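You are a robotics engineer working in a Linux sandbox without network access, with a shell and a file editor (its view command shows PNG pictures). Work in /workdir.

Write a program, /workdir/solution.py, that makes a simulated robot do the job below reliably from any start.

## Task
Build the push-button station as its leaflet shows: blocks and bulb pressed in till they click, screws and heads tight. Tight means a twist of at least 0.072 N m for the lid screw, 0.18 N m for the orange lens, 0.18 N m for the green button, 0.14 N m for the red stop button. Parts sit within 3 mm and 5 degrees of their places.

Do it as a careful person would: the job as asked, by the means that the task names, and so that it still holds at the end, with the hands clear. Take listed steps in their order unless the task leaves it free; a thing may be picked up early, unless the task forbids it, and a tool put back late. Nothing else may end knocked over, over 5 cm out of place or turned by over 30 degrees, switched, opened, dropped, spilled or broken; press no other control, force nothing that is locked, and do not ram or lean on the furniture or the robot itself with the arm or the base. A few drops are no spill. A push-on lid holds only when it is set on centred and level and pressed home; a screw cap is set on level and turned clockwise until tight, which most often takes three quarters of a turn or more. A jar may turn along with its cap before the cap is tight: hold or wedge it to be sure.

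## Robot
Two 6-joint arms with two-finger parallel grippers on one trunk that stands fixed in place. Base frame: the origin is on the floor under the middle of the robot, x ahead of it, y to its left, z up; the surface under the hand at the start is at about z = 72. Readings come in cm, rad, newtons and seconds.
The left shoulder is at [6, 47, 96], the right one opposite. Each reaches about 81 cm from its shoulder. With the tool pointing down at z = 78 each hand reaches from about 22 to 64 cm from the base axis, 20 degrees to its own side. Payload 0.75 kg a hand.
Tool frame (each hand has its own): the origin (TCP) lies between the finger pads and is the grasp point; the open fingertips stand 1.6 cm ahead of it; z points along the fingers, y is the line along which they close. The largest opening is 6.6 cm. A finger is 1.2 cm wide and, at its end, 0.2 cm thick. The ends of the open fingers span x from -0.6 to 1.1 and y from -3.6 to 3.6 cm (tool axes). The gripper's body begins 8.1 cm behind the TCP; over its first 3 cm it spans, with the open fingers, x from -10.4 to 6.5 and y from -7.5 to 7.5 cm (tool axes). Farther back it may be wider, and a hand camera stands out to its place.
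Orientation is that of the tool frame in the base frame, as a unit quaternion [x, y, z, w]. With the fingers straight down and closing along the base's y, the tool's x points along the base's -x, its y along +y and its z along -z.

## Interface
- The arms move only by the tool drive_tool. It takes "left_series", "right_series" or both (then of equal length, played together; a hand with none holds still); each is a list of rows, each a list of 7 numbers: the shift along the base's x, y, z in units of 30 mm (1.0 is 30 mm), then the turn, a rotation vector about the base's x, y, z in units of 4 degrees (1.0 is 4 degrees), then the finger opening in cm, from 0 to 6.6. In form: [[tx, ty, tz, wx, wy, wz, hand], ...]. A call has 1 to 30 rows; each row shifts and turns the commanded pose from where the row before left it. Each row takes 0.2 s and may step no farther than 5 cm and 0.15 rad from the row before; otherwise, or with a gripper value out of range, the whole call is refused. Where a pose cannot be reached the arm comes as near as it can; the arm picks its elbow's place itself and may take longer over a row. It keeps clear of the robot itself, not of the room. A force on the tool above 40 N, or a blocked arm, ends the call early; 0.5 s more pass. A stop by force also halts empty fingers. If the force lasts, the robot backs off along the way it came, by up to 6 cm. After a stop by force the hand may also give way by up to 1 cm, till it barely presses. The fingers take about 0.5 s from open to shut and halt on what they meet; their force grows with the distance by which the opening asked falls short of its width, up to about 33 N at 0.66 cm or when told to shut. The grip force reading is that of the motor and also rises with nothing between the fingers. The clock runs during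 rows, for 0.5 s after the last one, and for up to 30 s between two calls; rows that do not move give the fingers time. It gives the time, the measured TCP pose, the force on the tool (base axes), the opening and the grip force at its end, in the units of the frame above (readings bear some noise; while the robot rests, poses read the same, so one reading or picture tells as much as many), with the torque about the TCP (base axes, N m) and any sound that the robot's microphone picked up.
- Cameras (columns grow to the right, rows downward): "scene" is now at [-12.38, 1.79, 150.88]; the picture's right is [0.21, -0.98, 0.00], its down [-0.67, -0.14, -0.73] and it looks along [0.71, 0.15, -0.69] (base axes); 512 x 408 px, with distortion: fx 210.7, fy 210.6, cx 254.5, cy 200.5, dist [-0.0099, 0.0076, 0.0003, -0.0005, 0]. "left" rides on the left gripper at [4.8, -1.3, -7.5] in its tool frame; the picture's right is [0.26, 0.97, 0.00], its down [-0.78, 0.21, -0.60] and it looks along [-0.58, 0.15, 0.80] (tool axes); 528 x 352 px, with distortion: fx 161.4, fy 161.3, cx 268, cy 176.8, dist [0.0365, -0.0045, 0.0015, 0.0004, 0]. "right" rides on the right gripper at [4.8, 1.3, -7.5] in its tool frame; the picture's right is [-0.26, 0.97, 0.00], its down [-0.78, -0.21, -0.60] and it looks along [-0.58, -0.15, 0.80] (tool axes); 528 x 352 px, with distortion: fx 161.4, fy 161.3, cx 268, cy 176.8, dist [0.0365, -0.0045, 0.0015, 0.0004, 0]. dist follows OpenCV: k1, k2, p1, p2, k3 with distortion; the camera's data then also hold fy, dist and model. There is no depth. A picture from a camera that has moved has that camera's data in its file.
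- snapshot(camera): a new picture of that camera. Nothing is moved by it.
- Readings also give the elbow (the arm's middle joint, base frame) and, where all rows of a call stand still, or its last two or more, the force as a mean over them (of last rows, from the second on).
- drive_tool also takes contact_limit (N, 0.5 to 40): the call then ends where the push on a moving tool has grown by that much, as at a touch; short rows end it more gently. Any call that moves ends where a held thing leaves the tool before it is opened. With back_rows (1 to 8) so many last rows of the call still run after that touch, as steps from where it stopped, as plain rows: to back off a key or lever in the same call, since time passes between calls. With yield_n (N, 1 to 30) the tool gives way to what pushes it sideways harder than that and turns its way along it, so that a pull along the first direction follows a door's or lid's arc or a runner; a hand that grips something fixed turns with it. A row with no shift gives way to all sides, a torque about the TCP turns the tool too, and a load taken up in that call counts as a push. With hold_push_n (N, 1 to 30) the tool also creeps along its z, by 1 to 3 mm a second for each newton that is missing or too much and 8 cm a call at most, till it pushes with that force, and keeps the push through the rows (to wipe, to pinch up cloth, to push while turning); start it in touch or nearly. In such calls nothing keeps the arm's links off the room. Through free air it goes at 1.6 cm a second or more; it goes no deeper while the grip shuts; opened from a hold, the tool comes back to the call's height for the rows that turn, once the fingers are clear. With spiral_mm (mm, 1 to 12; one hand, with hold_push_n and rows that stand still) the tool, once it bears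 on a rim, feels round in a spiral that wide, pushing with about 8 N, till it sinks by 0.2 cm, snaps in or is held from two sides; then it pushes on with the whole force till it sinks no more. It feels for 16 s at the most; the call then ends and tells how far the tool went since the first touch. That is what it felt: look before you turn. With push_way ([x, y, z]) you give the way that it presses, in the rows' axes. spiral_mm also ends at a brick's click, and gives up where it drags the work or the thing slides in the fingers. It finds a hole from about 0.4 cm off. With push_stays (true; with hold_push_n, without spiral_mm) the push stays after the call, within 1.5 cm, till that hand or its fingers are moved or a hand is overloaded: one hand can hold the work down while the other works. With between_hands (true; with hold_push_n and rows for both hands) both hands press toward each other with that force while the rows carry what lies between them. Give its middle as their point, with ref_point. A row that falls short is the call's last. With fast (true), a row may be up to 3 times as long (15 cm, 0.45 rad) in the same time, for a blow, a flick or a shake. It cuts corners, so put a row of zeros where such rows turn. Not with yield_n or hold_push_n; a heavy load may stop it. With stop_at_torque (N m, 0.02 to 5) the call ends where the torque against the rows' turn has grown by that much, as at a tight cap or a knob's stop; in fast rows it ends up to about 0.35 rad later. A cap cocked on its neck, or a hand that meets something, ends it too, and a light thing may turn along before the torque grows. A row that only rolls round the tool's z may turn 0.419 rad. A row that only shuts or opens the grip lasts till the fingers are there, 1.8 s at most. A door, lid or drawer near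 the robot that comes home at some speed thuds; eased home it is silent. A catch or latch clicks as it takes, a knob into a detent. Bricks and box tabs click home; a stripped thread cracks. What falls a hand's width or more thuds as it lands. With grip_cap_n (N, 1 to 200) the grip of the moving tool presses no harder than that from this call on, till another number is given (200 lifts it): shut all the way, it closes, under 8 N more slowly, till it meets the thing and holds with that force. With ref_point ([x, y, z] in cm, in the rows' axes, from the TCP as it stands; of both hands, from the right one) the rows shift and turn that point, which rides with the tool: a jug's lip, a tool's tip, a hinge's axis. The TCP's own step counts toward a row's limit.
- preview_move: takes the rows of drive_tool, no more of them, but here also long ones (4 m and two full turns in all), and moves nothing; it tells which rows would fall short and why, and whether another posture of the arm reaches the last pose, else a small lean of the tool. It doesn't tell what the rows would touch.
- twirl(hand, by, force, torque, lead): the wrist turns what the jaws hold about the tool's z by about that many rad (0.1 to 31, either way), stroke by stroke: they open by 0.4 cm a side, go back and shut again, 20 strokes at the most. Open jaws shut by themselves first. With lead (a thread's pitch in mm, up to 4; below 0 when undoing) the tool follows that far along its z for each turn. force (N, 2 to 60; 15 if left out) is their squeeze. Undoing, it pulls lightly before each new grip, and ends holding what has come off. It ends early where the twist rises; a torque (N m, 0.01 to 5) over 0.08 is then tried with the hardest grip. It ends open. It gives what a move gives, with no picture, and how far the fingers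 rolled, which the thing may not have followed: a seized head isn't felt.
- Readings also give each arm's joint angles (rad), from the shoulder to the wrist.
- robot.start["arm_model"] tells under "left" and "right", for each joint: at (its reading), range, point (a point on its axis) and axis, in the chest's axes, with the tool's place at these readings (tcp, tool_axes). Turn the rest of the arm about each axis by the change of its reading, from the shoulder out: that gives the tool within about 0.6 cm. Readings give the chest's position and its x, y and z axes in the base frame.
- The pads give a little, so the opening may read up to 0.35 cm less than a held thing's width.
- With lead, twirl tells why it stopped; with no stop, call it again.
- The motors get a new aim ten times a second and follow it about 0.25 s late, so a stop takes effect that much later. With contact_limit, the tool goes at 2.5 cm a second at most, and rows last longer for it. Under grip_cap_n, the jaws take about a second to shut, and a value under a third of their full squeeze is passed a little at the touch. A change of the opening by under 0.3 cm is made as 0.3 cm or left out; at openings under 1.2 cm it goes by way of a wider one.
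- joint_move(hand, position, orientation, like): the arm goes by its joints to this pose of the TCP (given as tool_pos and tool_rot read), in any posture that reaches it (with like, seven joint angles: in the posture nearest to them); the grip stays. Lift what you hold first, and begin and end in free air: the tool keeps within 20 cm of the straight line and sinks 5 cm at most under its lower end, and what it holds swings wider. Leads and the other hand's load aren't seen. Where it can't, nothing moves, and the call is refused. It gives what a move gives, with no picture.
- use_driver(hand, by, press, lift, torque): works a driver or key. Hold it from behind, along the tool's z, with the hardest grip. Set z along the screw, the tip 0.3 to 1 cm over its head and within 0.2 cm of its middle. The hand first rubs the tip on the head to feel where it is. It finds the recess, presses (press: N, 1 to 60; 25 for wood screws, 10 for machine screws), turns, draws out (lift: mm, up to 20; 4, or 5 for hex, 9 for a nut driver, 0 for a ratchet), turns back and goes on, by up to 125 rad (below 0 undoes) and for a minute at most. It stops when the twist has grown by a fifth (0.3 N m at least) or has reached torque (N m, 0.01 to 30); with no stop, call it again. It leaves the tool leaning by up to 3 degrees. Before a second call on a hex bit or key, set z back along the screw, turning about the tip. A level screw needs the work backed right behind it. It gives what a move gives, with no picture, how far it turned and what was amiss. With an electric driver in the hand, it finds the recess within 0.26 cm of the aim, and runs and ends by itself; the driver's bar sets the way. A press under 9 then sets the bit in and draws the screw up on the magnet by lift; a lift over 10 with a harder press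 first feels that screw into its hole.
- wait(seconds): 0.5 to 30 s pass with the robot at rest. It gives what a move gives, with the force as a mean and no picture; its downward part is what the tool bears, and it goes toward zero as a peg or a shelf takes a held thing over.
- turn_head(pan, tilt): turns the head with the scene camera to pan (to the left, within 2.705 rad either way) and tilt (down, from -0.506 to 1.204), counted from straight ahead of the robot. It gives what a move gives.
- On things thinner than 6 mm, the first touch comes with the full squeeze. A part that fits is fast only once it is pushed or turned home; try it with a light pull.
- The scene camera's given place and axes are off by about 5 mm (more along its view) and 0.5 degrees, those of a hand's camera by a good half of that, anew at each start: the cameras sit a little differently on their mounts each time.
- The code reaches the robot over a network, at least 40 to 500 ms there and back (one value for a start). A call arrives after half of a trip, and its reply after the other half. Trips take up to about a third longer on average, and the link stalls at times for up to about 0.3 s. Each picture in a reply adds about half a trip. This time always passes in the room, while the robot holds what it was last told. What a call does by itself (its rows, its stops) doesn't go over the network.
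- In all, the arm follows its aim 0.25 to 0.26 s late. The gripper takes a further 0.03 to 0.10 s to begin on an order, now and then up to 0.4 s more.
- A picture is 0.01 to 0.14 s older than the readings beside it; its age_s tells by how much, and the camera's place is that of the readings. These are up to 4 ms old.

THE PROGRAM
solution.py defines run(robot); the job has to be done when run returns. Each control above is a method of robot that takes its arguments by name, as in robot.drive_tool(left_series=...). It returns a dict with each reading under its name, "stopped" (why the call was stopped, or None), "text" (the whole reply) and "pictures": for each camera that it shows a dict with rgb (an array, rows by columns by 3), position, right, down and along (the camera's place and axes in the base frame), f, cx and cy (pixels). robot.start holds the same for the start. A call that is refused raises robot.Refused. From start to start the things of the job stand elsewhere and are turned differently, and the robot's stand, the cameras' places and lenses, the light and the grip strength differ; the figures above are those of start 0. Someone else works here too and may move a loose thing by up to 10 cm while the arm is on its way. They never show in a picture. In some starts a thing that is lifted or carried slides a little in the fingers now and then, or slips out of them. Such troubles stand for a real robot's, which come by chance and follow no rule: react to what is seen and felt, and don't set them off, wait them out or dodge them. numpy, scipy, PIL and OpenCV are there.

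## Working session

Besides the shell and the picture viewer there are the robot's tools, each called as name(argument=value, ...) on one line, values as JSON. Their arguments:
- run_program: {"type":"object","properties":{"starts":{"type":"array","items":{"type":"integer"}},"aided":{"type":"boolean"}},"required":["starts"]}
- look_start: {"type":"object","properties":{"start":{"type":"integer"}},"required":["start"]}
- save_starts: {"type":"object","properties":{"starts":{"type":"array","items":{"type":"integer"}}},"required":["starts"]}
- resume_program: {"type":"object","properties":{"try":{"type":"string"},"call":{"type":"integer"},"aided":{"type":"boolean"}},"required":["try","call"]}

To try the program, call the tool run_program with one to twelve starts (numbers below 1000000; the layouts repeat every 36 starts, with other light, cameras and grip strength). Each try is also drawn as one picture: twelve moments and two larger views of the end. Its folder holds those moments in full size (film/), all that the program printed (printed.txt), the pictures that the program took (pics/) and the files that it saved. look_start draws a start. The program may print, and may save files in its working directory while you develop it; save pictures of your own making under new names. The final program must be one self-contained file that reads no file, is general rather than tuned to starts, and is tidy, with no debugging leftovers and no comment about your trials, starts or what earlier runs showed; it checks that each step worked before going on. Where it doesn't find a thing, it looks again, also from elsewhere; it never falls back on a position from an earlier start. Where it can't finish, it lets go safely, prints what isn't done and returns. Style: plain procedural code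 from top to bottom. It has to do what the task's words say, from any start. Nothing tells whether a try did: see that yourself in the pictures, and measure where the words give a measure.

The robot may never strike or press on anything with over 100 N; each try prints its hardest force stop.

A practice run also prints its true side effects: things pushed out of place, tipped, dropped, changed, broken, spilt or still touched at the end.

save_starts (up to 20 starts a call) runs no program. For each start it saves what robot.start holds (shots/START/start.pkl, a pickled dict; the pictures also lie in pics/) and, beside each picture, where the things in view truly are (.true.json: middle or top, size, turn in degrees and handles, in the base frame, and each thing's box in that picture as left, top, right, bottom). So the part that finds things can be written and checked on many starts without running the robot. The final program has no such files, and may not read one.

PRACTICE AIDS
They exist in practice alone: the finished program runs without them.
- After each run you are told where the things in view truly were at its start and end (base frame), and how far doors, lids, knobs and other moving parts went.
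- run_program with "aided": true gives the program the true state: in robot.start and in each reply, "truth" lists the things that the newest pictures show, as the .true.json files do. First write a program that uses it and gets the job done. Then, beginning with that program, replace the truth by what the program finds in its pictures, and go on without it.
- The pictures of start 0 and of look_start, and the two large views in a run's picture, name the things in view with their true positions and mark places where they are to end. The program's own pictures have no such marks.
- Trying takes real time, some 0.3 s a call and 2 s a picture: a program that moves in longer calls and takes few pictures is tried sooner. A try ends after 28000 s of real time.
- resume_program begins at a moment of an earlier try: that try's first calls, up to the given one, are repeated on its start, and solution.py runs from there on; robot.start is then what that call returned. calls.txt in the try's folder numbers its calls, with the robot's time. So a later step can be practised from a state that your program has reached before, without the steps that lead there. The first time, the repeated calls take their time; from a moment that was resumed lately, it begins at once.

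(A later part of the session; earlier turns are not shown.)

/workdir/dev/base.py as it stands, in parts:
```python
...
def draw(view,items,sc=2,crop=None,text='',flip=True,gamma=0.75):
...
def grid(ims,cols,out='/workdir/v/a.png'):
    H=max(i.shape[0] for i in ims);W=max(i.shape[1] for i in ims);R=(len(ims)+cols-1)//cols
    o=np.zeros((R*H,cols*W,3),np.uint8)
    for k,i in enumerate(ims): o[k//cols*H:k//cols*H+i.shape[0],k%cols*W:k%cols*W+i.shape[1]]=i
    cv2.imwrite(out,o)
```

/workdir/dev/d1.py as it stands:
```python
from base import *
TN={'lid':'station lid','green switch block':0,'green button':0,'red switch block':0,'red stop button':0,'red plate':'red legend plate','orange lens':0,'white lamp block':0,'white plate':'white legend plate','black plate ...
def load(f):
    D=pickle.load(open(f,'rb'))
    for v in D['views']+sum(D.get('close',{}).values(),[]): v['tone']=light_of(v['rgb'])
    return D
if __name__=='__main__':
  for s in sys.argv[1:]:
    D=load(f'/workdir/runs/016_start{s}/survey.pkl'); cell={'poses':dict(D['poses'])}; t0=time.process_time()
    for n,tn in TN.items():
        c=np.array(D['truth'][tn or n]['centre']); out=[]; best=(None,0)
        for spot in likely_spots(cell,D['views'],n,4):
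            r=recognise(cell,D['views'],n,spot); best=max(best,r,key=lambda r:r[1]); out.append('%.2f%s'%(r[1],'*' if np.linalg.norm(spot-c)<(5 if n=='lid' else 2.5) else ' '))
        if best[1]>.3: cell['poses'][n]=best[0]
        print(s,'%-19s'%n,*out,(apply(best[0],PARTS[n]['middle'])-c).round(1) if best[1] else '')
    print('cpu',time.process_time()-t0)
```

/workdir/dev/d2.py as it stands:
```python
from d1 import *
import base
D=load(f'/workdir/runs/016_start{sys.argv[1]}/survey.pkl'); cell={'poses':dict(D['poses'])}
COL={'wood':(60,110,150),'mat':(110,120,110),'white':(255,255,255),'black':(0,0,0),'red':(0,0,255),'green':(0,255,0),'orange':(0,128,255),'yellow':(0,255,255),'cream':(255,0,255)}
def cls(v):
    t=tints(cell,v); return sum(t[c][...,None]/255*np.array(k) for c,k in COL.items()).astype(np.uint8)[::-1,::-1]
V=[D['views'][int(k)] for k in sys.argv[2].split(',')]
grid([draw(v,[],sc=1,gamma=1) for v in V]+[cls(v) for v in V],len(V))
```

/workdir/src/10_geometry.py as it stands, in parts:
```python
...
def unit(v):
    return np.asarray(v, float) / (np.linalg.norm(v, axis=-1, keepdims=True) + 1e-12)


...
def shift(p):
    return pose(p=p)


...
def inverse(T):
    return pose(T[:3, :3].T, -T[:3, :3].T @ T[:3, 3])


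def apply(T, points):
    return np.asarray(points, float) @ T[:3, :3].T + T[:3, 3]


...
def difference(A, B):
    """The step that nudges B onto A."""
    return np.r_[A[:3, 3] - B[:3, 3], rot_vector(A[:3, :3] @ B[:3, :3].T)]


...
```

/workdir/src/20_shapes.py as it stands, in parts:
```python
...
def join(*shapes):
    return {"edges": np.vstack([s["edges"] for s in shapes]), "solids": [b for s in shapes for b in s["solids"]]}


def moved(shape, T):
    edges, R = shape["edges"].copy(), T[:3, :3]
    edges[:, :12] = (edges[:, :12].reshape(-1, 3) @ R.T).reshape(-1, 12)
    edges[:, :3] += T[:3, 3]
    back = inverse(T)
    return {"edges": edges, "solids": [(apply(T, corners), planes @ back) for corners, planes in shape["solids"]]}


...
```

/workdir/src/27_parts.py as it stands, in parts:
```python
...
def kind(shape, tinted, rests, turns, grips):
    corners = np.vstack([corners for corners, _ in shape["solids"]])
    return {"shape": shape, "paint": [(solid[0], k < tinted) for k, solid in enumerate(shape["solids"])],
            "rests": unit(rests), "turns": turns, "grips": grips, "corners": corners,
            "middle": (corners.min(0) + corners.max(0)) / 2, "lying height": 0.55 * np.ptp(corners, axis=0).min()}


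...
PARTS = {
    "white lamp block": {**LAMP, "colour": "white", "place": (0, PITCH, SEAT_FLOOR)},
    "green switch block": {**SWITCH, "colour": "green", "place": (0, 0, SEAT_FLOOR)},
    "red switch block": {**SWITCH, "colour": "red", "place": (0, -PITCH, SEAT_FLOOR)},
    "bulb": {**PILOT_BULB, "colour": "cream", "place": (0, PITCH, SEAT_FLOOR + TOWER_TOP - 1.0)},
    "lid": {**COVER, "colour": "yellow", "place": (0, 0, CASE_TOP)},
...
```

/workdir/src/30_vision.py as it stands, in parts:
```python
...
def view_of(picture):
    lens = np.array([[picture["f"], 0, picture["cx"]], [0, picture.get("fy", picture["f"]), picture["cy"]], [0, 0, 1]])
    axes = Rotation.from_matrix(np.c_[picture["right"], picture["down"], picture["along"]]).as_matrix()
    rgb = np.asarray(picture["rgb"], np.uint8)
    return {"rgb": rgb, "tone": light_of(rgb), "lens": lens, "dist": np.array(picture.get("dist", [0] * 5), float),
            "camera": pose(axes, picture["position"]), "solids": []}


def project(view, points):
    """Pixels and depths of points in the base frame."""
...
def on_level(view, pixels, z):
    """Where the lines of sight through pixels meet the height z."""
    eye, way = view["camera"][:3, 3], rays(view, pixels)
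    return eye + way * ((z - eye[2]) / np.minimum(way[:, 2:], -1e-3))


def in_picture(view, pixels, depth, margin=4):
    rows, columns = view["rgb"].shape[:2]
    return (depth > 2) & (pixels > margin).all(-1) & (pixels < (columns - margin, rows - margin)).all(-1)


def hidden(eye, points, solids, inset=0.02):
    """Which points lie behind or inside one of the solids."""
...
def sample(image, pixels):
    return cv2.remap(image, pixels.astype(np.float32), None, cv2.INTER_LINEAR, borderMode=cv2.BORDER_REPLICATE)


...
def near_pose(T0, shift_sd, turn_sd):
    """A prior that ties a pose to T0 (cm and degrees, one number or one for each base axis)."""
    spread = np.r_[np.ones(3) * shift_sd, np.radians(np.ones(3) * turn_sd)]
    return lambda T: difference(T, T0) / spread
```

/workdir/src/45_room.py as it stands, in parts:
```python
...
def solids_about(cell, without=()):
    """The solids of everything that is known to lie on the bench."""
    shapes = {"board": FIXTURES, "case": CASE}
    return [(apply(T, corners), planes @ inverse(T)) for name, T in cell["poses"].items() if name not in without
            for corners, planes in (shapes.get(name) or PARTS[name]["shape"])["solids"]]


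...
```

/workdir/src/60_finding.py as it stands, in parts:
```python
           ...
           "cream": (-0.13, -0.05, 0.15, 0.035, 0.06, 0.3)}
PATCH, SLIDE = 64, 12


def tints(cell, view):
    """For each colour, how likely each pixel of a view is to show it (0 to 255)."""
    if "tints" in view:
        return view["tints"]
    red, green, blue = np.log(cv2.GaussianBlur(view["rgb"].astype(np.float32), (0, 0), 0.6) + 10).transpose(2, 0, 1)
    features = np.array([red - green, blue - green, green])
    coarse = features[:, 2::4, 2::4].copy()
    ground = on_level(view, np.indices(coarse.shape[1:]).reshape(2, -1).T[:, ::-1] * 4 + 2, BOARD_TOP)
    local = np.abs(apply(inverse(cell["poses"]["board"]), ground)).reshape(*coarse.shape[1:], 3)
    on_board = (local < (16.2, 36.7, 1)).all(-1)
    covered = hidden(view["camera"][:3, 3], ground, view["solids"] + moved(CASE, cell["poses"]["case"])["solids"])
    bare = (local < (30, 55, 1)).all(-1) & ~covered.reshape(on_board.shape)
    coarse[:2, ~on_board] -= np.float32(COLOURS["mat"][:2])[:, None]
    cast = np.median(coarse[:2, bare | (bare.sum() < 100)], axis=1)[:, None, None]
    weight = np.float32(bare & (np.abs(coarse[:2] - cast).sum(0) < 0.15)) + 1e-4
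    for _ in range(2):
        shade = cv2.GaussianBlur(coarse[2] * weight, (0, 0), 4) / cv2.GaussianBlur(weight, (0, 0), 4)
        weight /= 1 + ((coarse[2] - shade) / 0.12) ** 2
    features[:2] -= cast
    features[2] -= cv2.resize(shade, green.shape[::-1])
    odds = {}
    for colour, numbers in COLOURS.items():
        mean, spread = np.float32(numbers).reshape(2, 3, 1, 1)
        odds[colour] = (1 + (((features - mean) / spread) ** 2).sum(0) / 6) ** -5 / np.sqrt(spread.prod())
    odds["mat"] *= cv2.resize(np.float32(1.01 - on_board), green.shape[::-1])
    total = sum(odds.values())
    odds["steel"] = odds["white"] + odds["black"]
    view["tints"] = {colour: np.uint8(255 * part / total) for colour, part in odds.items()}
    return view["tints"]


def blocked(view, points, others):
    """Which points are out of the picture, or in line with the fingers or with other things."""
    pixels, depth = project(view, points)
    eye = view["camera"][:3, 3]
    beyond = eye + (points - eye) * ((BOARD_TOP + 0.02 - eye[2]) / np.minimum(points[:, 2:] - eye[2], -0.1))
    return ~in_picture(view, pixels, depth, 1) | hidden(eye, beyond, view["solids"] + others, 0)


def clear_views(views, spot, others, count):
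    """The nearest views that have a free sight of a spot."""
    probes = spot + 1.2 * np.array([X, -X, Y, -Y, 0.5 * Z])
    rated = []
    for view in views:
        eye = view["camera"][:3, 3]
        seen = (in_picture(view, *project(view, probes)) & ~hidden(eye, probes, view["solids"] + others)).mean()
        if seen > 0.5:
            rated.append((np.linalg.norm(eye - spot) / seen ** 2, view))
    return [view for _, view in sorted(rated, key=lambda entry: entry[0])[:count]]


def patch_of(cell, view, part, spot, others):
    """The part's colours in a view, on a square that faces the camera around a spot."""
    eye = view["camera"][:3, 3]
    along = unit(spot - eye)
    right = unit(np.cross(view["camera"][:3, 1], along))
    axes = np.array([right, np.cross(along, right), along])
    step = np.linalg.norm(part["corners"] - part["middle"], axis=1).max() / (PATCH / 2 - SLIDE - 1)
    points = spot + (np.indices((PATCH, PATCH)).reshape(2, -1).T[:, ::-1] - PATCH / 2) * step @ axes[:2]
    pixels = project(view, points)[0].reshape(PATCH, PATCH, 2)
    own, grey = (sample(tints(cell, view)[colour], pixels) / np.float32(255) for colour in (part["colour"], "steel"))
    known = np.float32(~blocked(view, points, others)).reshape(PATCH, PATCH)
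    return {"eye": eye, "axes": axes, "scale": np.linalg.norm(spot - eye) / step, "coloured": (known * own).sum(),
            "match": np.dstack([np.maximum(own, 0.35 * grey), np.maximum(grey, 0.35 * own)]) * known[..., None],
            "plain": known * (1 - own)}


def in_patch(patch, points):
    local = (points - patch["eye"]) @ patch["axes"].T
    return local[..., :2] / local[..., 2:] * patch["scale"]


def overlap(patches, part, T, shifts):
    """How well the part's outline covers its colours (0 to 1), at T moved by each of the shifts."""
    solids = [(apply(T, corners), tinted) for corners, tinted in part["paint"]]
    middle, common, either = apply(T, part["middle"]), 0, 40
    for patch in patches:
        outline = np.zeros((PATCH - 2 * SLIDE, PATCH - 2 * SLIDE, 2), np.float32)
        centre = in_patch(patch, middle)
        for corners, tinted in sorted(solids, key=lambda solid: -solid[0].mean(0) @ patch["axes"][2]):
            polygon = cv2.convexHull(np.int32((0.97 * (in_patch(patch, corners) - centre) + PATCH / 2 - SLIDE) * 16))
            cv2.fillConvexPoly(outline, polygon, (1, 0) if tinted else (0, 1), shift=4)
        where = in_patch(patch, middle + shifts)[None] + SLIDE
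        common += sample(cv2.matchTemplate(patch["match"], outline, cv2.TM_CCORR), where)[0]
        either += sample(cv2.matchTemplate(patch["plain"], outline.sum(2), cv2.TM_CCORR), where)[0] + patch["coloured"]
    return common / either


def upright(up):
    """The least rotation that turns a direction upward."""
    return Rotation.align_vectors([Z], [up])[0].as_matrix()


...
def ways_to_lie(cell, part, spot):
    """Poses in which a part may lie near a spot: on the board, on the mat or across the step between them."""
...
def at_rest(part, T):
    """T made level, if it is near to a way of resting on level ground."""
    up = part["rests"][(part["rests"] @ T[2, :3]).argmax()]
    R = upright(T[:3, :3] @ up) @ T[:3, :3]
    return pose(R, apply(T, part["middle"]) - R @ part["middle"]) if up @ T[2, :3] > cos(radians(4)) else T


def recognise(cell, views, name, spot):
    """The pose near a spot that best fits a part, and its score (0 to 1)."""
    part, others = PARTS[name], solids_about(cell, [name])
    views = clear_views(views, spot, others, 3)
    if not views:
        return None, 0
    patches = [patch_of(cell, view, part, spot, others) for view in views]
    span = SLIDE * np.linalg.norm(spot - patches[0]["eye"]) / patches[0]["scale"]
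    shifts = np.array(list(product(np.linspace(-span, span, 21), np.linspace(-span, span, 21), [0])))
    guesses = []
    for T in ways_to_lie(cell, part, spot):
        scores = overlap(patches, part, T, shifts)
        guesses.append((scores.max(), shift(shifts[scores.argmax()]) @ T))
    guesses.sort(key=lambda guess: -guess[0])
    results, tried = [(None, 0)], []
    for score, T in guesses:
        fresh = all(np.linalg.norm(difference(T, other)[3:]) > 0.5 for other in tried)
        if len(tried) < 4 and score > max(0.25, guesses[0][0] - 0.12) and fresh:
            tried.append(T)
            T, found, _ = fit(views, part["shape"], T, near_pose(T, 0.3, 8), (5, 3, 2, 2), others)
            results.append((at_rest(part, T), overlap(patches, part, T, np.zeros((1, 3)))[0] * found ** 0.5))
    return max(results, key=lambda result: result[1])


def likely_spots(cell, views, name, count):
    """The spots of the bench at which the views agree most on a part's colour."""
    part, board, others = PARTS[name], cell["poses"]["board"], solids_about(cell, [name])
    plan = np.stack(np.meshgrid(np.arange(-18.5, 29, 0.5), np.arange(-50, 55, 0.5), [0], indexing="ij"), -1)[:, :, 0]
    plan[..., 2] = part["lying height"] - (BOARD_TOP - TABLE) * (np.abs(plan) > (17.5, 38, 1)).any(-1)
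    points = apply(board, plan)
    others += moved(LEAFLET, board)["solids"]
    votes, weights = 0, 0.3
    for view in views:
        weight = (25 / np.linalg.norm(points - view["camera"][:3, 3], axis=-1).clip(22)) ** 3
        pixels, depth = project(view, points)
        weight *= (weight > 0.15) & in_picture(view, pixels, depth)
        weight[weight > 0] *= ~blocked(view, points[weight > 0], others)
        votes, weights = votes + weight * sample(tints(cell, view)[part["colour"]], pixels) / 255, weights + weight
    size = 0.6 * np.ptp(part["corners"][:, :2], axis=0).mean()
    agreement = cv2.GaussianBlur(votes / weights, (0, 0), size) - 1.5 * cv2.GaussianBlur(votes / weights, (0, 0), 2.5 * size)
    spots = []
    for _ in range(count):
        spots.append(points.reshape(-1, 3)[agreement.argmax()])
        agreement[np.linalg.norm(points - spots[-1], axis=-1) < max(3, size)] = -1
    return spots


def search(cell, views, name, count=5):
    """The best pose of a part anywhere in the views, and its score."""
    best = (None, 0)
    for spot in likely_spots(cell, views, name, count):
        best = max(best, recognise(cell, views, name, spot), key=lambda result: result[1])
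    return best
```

```bash
cd /workdir; python - <<'E'
s=open('src/60_finding.py').read()
a=s.index('def patch_of'); b=s.index('def upright')
s=s[:a]+'''def patch_of(cell, view, part, spot, others):
    """The part's colours in a view, on a square that faces the camera around a spot."""
    eye = view["camera"][:3, 3]
    along = unit(spot - eye)
    right = unit(np.cross(view["camera"][:3, 1], along))
    axes, step = np.array([right, np.cross(along, right), along]), part["radius"] / 17
    points = spot + (np.indices((PATCH, PATCH)).reshape(2, -1).T[:, ::-1] - PATCH / 2) * step @ axes[:2]
    pixels, depth = project(view, points.reshape(PATCH, PATCH, 3))
    own, grey = (sample(tints(cell, view)[colour], pixels) / np.float32(255) for colour in (part["colour"], "steel"))
    ground = eye + (points - eye) * ((BOARD_TOP + 0.02 - eye[2]) / np.minimum(points[:, 2:] - eye[2], -0.1))
    known = in_picture(view, pixels, depth, 1) & ~hidden(eye, ground, view["solids"] + others, 0).reshape(PATCH, PATCH)
    layers = np.dstack([np.maximum(own, 0.35 * grey), np.maximum(grey, 0.35 * own), 1 - own]) * known[..., None]
    return {"eye": eye, "axes": axes, "spot": spot, "scale": np.linalg.norm(spot - eye) / step, "layers": layers,
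            "coloured": (known * own).sum()}


def in_patch(patch, points):
    local = (points - patch["eye"]) @ patch["axes"].T
    return local[..., :2] / local[..., 2:] * patch["scale"]


def silhouettes(patch, part, poses):
    """For each pose, where a patch would show the part's colour, and where its other materials."""
    drawn = np.zeros((len(poses), OUTLINE, OUTLINE, 2), np.float32)
    placed = [corners @ poses[:, :3, :3].transpose(0, 2, 1) + poses[:, None, :3, 3] for corners, _ in part["paint"]]
    polygons = [np.int32((0.97 * in_patch(patch, corners) + OUTLINE / 2) * 16) for corners in placed]
    for k, order in enumerate(np.argsort([-corners.mean(1) @ patch["axes"][2] for corners in placed], axis=0).T):
        for j in order:
            cv2.fillConvexPoly(drawn[k], cv2.convexHull(polygons[j][k]), (1, 0) if part["paint"][j][1] else (0, 1), shift=4)
    return drawn


def overlap(patches, part, poses, shifts):
    """How well the part's outline covers its colours (0 to 1), at each pose moved by each shift."""
    common, either = 0, 30
    for patch in patches:
        corners = np.rint(in_patch(patch, patch["spot"] + shifts) + (PATCH - OUTLINE) / 2).clip(0, PATCH - OUTLINE)
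        windows = np.array([patch["layers"][y:y + OUTLINE, x:x + OUTLINE] for x, y in corners.astype(int)])
        drawn = silhouettes(patch, part, poses)
        common += np.tensordot(drawn, windows[..., :2], ((1, 2, 3),) * 2)
        either += np.tensordot(drawn[..., 0] + drawn[..., 1], windows[..., 2], ((1, 2),) * 2) + patch["coloured"]
    return common / either


'''+s[b:]
a=s.index('def blocked'); b=s.index('def clear_views'); s=s[:a]+s[b:]
s=s.replace('PATCH, SLIDE = 64, 12','PATCH, OUTLINE = 72, 44')
s=s.replace('''    covered = hidden(view["camera"][:3, 3], ground, view["solids"] + moved(CASE, cell["poses"]["case"])["solids"])
    bare = (local < (30, 55, 1)).all(-1) & ~covered.reshape(on_board.shape)
''','''    fixed = solids_about(cell, PARTS) + moved(LEAFLET, cell["poses"]["board"])["solids"]
    covered = hidden(view["camera"][:3, 3], ground, view["solids"] + fixed, 0).reshape(on_board.shape)
    bare = (local < (24, 52, 1)).all(-1) & ~covered
''').replace('''    return view["tints"]


def clear''','''    view["tints"]["open"] = cv2.resize(cv2.erode(np.uint8(255 * ~covered), None), green.shape[::-1])
    return view["tints"]


def clear''')
s=s.replace('''    return Rotation.align_vectors([Z], [up])[0].as_matrix()
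''','''    return rot(unit(np.cross(up, Z) + 1e-9 * Y) * acos(np.clip(up[2], -1, 1)))
''')
a=s.index('    span = SLIDE'); b=s.index('def likely_spots')
s=s[:a]+'''    poses = np.array(ways_to_lie(cell, part, spot))
    shifts = np.array(list(product(range(-7, 8), range(-7, 8), [0]))) * part["radius"] / 10
    scores = overlap(patches, part, poses, shifts)
    results, tried = [(None, 0)], []
    for k in np.argsort(-scores.max(1))[:40]:
        T = shift(shifts[scores[k].argmax()]) @ poses[k]
        fresh = all(np.linalg.norm(difference(T, other)[3:]) > 0.4 for other in tried)
        if len(tried) < 4 and scores[k].max() > max(0.25, scores.max() - 0.1) and fresh:
            tried.append(T)
            prior = near_pose(T, 0.2 + part["radius"] / 20, 8)
            T, found, _ = fit(views, part["shape"], T, prior, (int(3 + part["radius"]), 4, 2, 2), others)
            results.append((at_rest(part, T), overlap(patches, part, T[None], np.zeros((1, 3)))[0, 0] * found ** 0.5))
    return max(results, key=lambda result: result[1])


'''+s[b:]
s=s.replace('''    part, board, others = PARTS[name], cell["poses"]["board"], solids_about(cell, [name])
    plan''','''    part, board = PARTS[name], cell["poses"]["board"]
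    plan''').replace('''    others += moved(LEAFLET, board)["solids"]
''','').replace('''        weight = (25 / np.linalg.norm(points - view["camera"][:3, 3], axis=-1).clip(22)) ** 3
        pixels, depth = project(view, points)
        weight *= (weight > 0.15) & in_picture(view, pixels, depth)
        weight[weight > 0] *= ~blocked(view, points[weight > 0], others)
''','''        pixels, depth = project(view, points)
        weight = (25 / np.linalg.norm(points - view["camera"][:3, 3], axis=-1).clip(22)) ** 3
        weight *= in_picture(view, pixels, depth) * sample(tints(cell, view)["open"], pixels) / 255
''')
s=s.replace('''def search(cell, views, name, count=5):
    """The best pose of a part anywhere in the views, and its score."""
    best = (None, 0)
    for spot in likely_spots(cell, views, name, count):
        best = max(best, recognise(cell, views, name, spot), key=lambda result: result[1])
    return best
''','')
open('src/60_finding.py','w').write(s)
s=open('src/27_parts.py').read()
s=s.replace('''    return {"shape": shape, "paint"''','''    middle = (corners.min(0) + corners.max(0)) / 2
    return {"shape": shape, "paint"''').replace('''            "middle": (corners.min(0) + corners.max(0)) / 2, "lying''','''            "middle": middle, "radius": np.linalg.norm(corners - middle, axis=1).max(),
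            "lying''')
open('src/27_parts.py','w').write(s)
s=open('dev/d1.py').read()
s=s.replace("        print(s,'%-19s'%n,*out,(apply(best[0],PARTS[n]['middle'])-c).round(1) if best[1] else '')\n","""        off=np.r_[(D['poses']['case'][:3,3]-D['truth']['station case']['centre'])[:2],0]
        vs=D['close'][tn or n]; T,sc=recognise(cell,vs,n,c+off)
        err=lambda T:np.linalg.norm((apply(T,PARTS[n]['middle'])-c-off)[:2]) if T is not None else 99
        t=[float(o[:4]) for o in out if '*' in o]+[0]; f=[float(o[:4]) for o in out if '*' not in o]+[0]
        print('%s %.2f/%.2f#%d %.1f|%.2f %.1f;'%(''.join(w[0] for w in n.split())+n[-1],max(t),max(f),(['*' in o for o in out]+[True]).index(True),err(best[0]),sc,err(T)),end=' ')
        ims.append(cv2.resize(draw(vs[0],[(PARTS[n]['shape'],T)] if sc else [],sc=2,crop=(c+off,36*(1+2*(n=='lid')))),(144,144),interpolation=cv2.INTER_AREA))
""").replace("  for s in sys","  ims=[]\n  for s in sys")+"  grid(ims,11)\n"
open('dev/d1.py','w').write(s)
E
cd dev; python d1.py 2 5 24 13 7 32
```

```text
ld 0.72/0.28#0 0.1|0.72 0.1; gsbk 0.77/0.15#1 0.1|0.82 0.1; gbn 0.44/0.00#0 0.4|0.42 0.3; rsbk 0.58/0.37#1 0.0|0.65 0.0; rsbn 0.63/0.27#0 0.1|0.74 0.1; rpe 0.58/0.00#0 0.3|0.68 0.2; ols 0.58/0.29#0 0.1|0.69 0.2; wlbk 0.48/0.17#1 0.2|0.46 0.2; wpe 0.34/0.00#1 0.2|0.31 0.2; bpe 0.31/0.00#0 0.1|0.31 0.1; bb 0.41/0.00#0 0.2|0.52 0.1; cpu 15.807221242999999
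ld 0.74/0.73#0 0.0|0.74 0.0; gsbk 0.71/0.25#1 0.1|0.75 0.1; gbn 0.64/0.27#0 0.0|0.69 0.0; rsbk 0.75/0.32#0 0.0|0.76 0.1; rsbn 0.67/0.28#0 0.1|0.78 0.0; rpe 0.64/0.00#2 0.1|0.70 0.1; ols 0.69/0.36#0 0.0|0.77 0.0; wlbk 0.59/0.18#0 0.1|0.74 0.0; wpe 0.31/0.00#2 0.0|0.00 99.0; bpe 0.44/0.26#0 0.0|0.54 0.0; bb 0.49/0.00#0 0.1|0.54 0.1; cpu 15.781284627000002
ld 0.73/0.30#0 0.2|0.73 0.2; gsbk 0.79/0.26#1 0.5|0.76 0.5; gbn 0.64/0.00#0 0.6|0.66 0.6; rsbk 0.74/0.37#2 0.4|0.76 0.3; rsbn 0.75/0.32#1 0.3|0.76 0.3; rpe 0.64/0.00#1 0.6|0.73 0.6; ols 0.69/0.69#1 0.7|0.67 0.7; wlbk 0.70/0.17#0 0.3|0.62 0.3; wpe 0.32/0.21#1 0.6|0.34 0.6; bpe 0.39/0.21#0 0.3|0.54 0.4; bb 0.41/0.00#0 0.3|0.52 0.4; cpu 16.333898624
ld 0.71/0.30#0 0.0|0.72 0.0; gsbk 0.77/0.20#1 0.1|0.79 0.0; gbn 0.68/0.00#0 0.0|0.72 0.1; rsbk 0.74/0.38#2 0.1|0.77 0.0; rsbn 0.68/0.27#1 0.2|0.80 0.1; rpe 0.62/0.15#2 0.1|0.68 0.1; ols 0.57/0.00#0 0.2|0.70 0.1; wlbk 0.69/0.00#0 0.0|0.00 99.0; wpe 0.27/0.00#1 0.1|0.32 0.1; bpe 0.39/0.16#0 0.0|0.50 0.0; bb 0.54/0.17#0 0.2|0.56 0.1; cpu 15.098465750000003
ld 0.74/0.13#0 0.1|0.70 0.1; gsbk 0.80/0.31#1 0.0|0.73 0.1; gbn 0.68/0.00#0 0.3|0.66 0.3; rsbk 0.70/0.70#2 0.1|0.71 0.0; rsbn 0.64/0.15#1 0.2|0.72 0.2; rpe 0.40/0.00#1 0.3|0.64 0.3; ols 0.68/0.00#0 0.3|0.73 0.3; wlbk 0.70/0.21#1 0.2|0.58 0.1; wpe 0.49/0.00#1 0.3|0.48 0.2; bpe 0.30/0.00#0 0.1|0.44 0.1; bb 0.39/0.00#0 0.4|0.46 0.3; cpu 14.722512632999994
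ld 0.71/0.32#0 0.0|0.73 0.1; gsbk 0.66/0.45#0 0.3|0.73 0.1; gbn 0.40/0.00#2 0.1|0.38 0.3; rsbk 0.76/0.31#2 0.1|0.77 0.1; rsbn 0.61/0.28#1 0.0|0.70 0.1; rpe 0.64/0.00#2 0.1|0.72 0.1; ols 0.61/0.00#0 0.0|0.67 0.1; wlbk 0.78/0.17#0 0.2|0.64 0.0; wpe 0.35/0.00#1 0.1|0.26 0.1; bpe 0.00/0.17#0 43.7|0.00 99.0; bb 0.44/0.00#0 0.1|0.54 0.1; cpu 15.432117272
```

View /workdir/v/a.png

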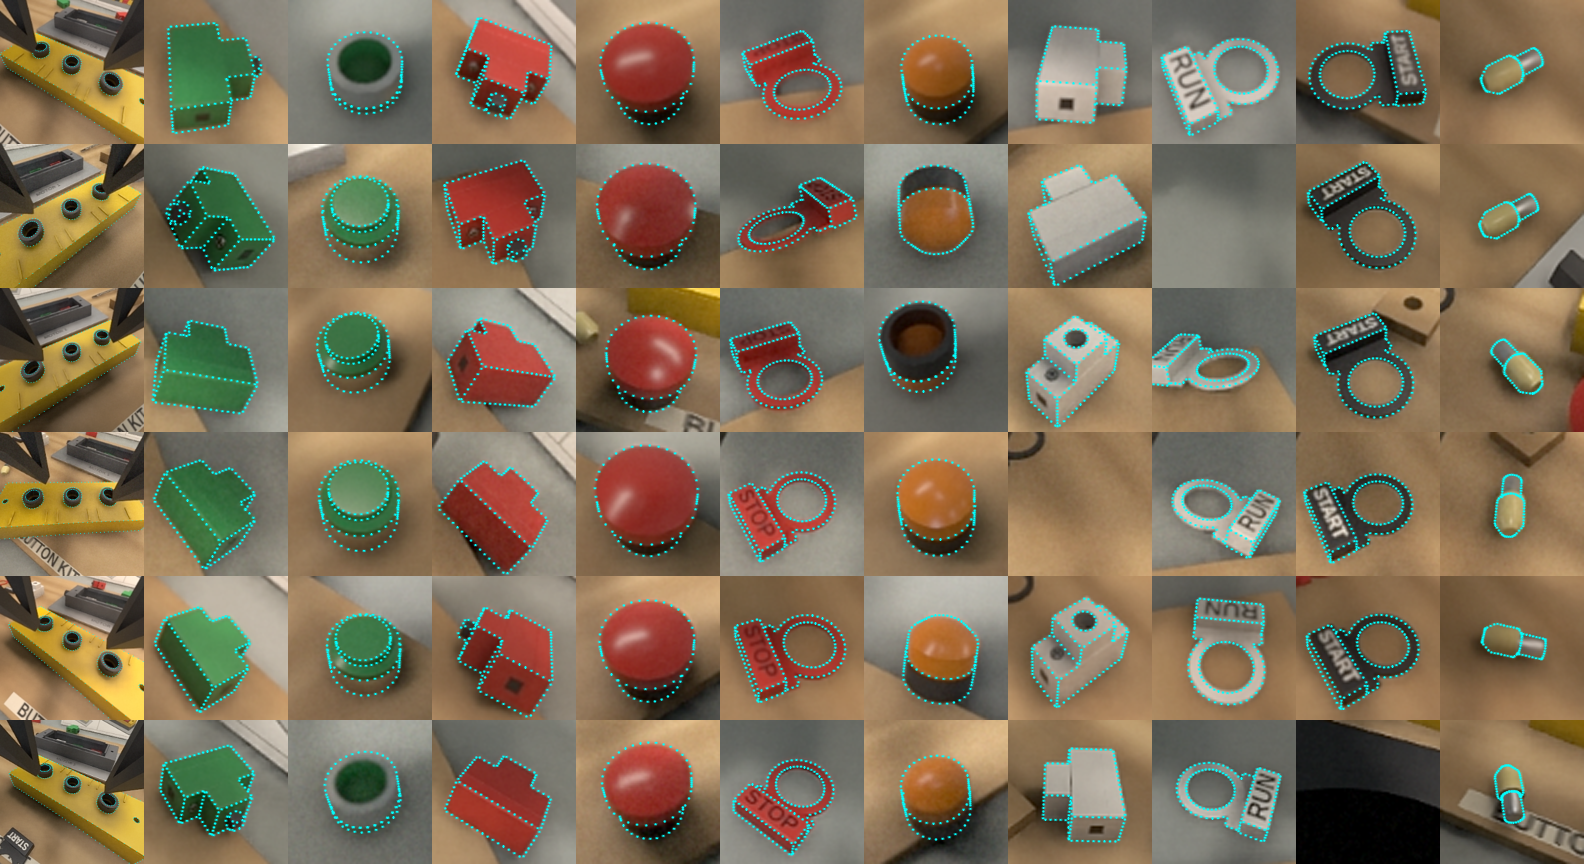

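```bash
cd /workdir; python - <<'E'
s=open('src/60_finding.py').read()
s=s.replace("np.uint8(255 * part / total) for","np.uint8(255 * (1.5 * part / total - 0.3).clip(0, 1)) for")
s=s.replace('''    known = in_picture(view, pixels, depth, 1) & ~hidden(eye, ground, view["solids"] + others, 0).reshape(PATCH, PATCH)
''','''    known = on_bench(cell, ground) & ~hidden(eye, ground, view["solids"] + others, 0)
    known = known.reshape(PATCH, PATCH) & in_picture(view, pixels, depth, 1)
''')
s=s.replace('''def tints(cell, view):''','''def on_bench(cell, points):
    local = apply(inverse(cell["poses"]["board"]), points)
    return (local[..., 0] > -19) & (local[..., 0] < 30) & (np.abs(local[..., 1] - 2) < 53)


def tints(cell, view):''')
s=s.replace("    bare = (local < (24, 52, 1)).all(-1) & ~covered","    bare = on_bench(cell, ground).reshape(on_board.shape) & ~covered")
open('src/60_finding.py','w').write(s)
E
cd dev; cat ../runs/016_start*/trace.txt | cut -c1-200 | head; sed -i "s/^V=.*/V=[D['views'][int(k)] for k in sys.argv[2].split(',')] if sys.argv[2][0].isdigit() else D['close'][sys.argv[2]]; print([v['tool'][:3,3] for v in V])/" d2.py; python d2.py 32 'black legend plate'
```

```text
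[array([23.571,  2.799, 79.114]), array([24.95 ,  2.994, 79.395]), array([26.153,  4.104, 79.188])]
```

View /workdir/v/a.png

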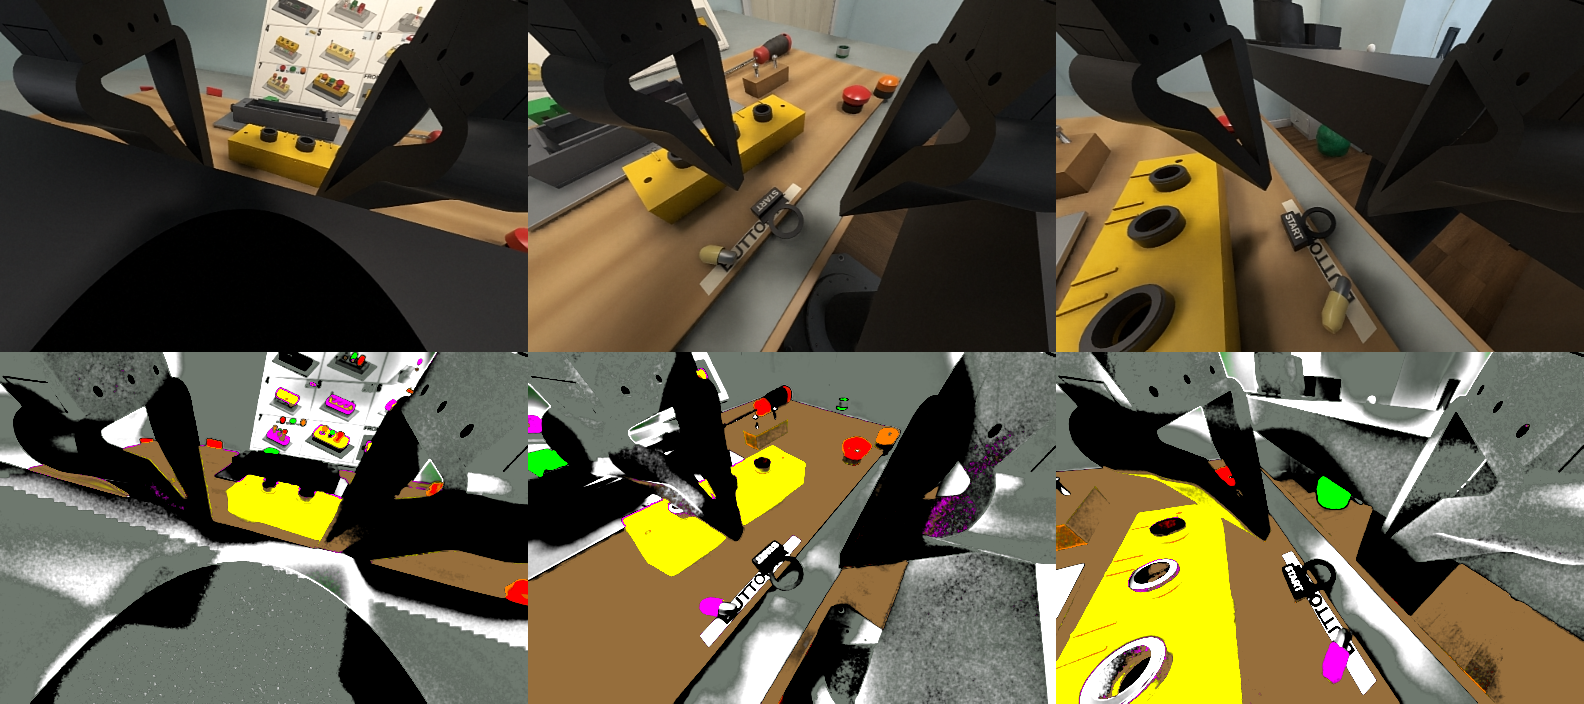

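```bash
cd /workdir/dev; python - <<'E'
from d1 import *
D=load('/workdir/runs/016_start32/survey.pkl'); V=D['close']['black legend plate']
fl=lambda p:np.array([527,351])-np.array(p,float)
st=pickle.load(open('/workdir/shots/0/start.pkl','rb')); sv=view_of(st['pictures']['scene'])
print(V[0]['camera'][:3,3],V[2]['camera'][:3,3])
for z in (80,82,83.3,84): print(z,on_level(V[0],fl([(20,118),(500,238)]),z)[:,:2].ravel(),on_level(V[2],fl([(202,50),(318,152)]),z)[:,:2].ravel(),on_level(sv,[(50,249),(480,338)],z)[:,:2].ravel())
ims=[]
for z,x in((83.3,19),(83.3,20)):
    S=box((0,x),(-60,60),(z-2,z),1); ims+=[draw(v,[(S,np.eye(4))],sc=1) for v in (V[0],V[2],sv)]
grid(ims[3:],3)
E
```

```text
[16.543  1.143 85.15 ] [30.423  9.929 85.222]
80 [22.063 18.255 22.672 -6.751] [  1.789 -84.317  22.069   4.475] [ 16.646  90.385  17.95  -58.443]
82 [19.919 11.609 20.292 -3.685] [ 12.756 -48.22   25.269   6.564] [ 15.827  87.885  17.094 -56.743]
83.3 [18.526  7.289 18.744 -1.692] [ 19.884 -24.758  27.348   7.921] [ 15.294  86.261  16.538 -55.639]
84 [17.775  4.963 17.911 -0.619] [ 23.723 -12.124  28.468   8.652] [ 15.008  85.386  16.238 -55.044]
```

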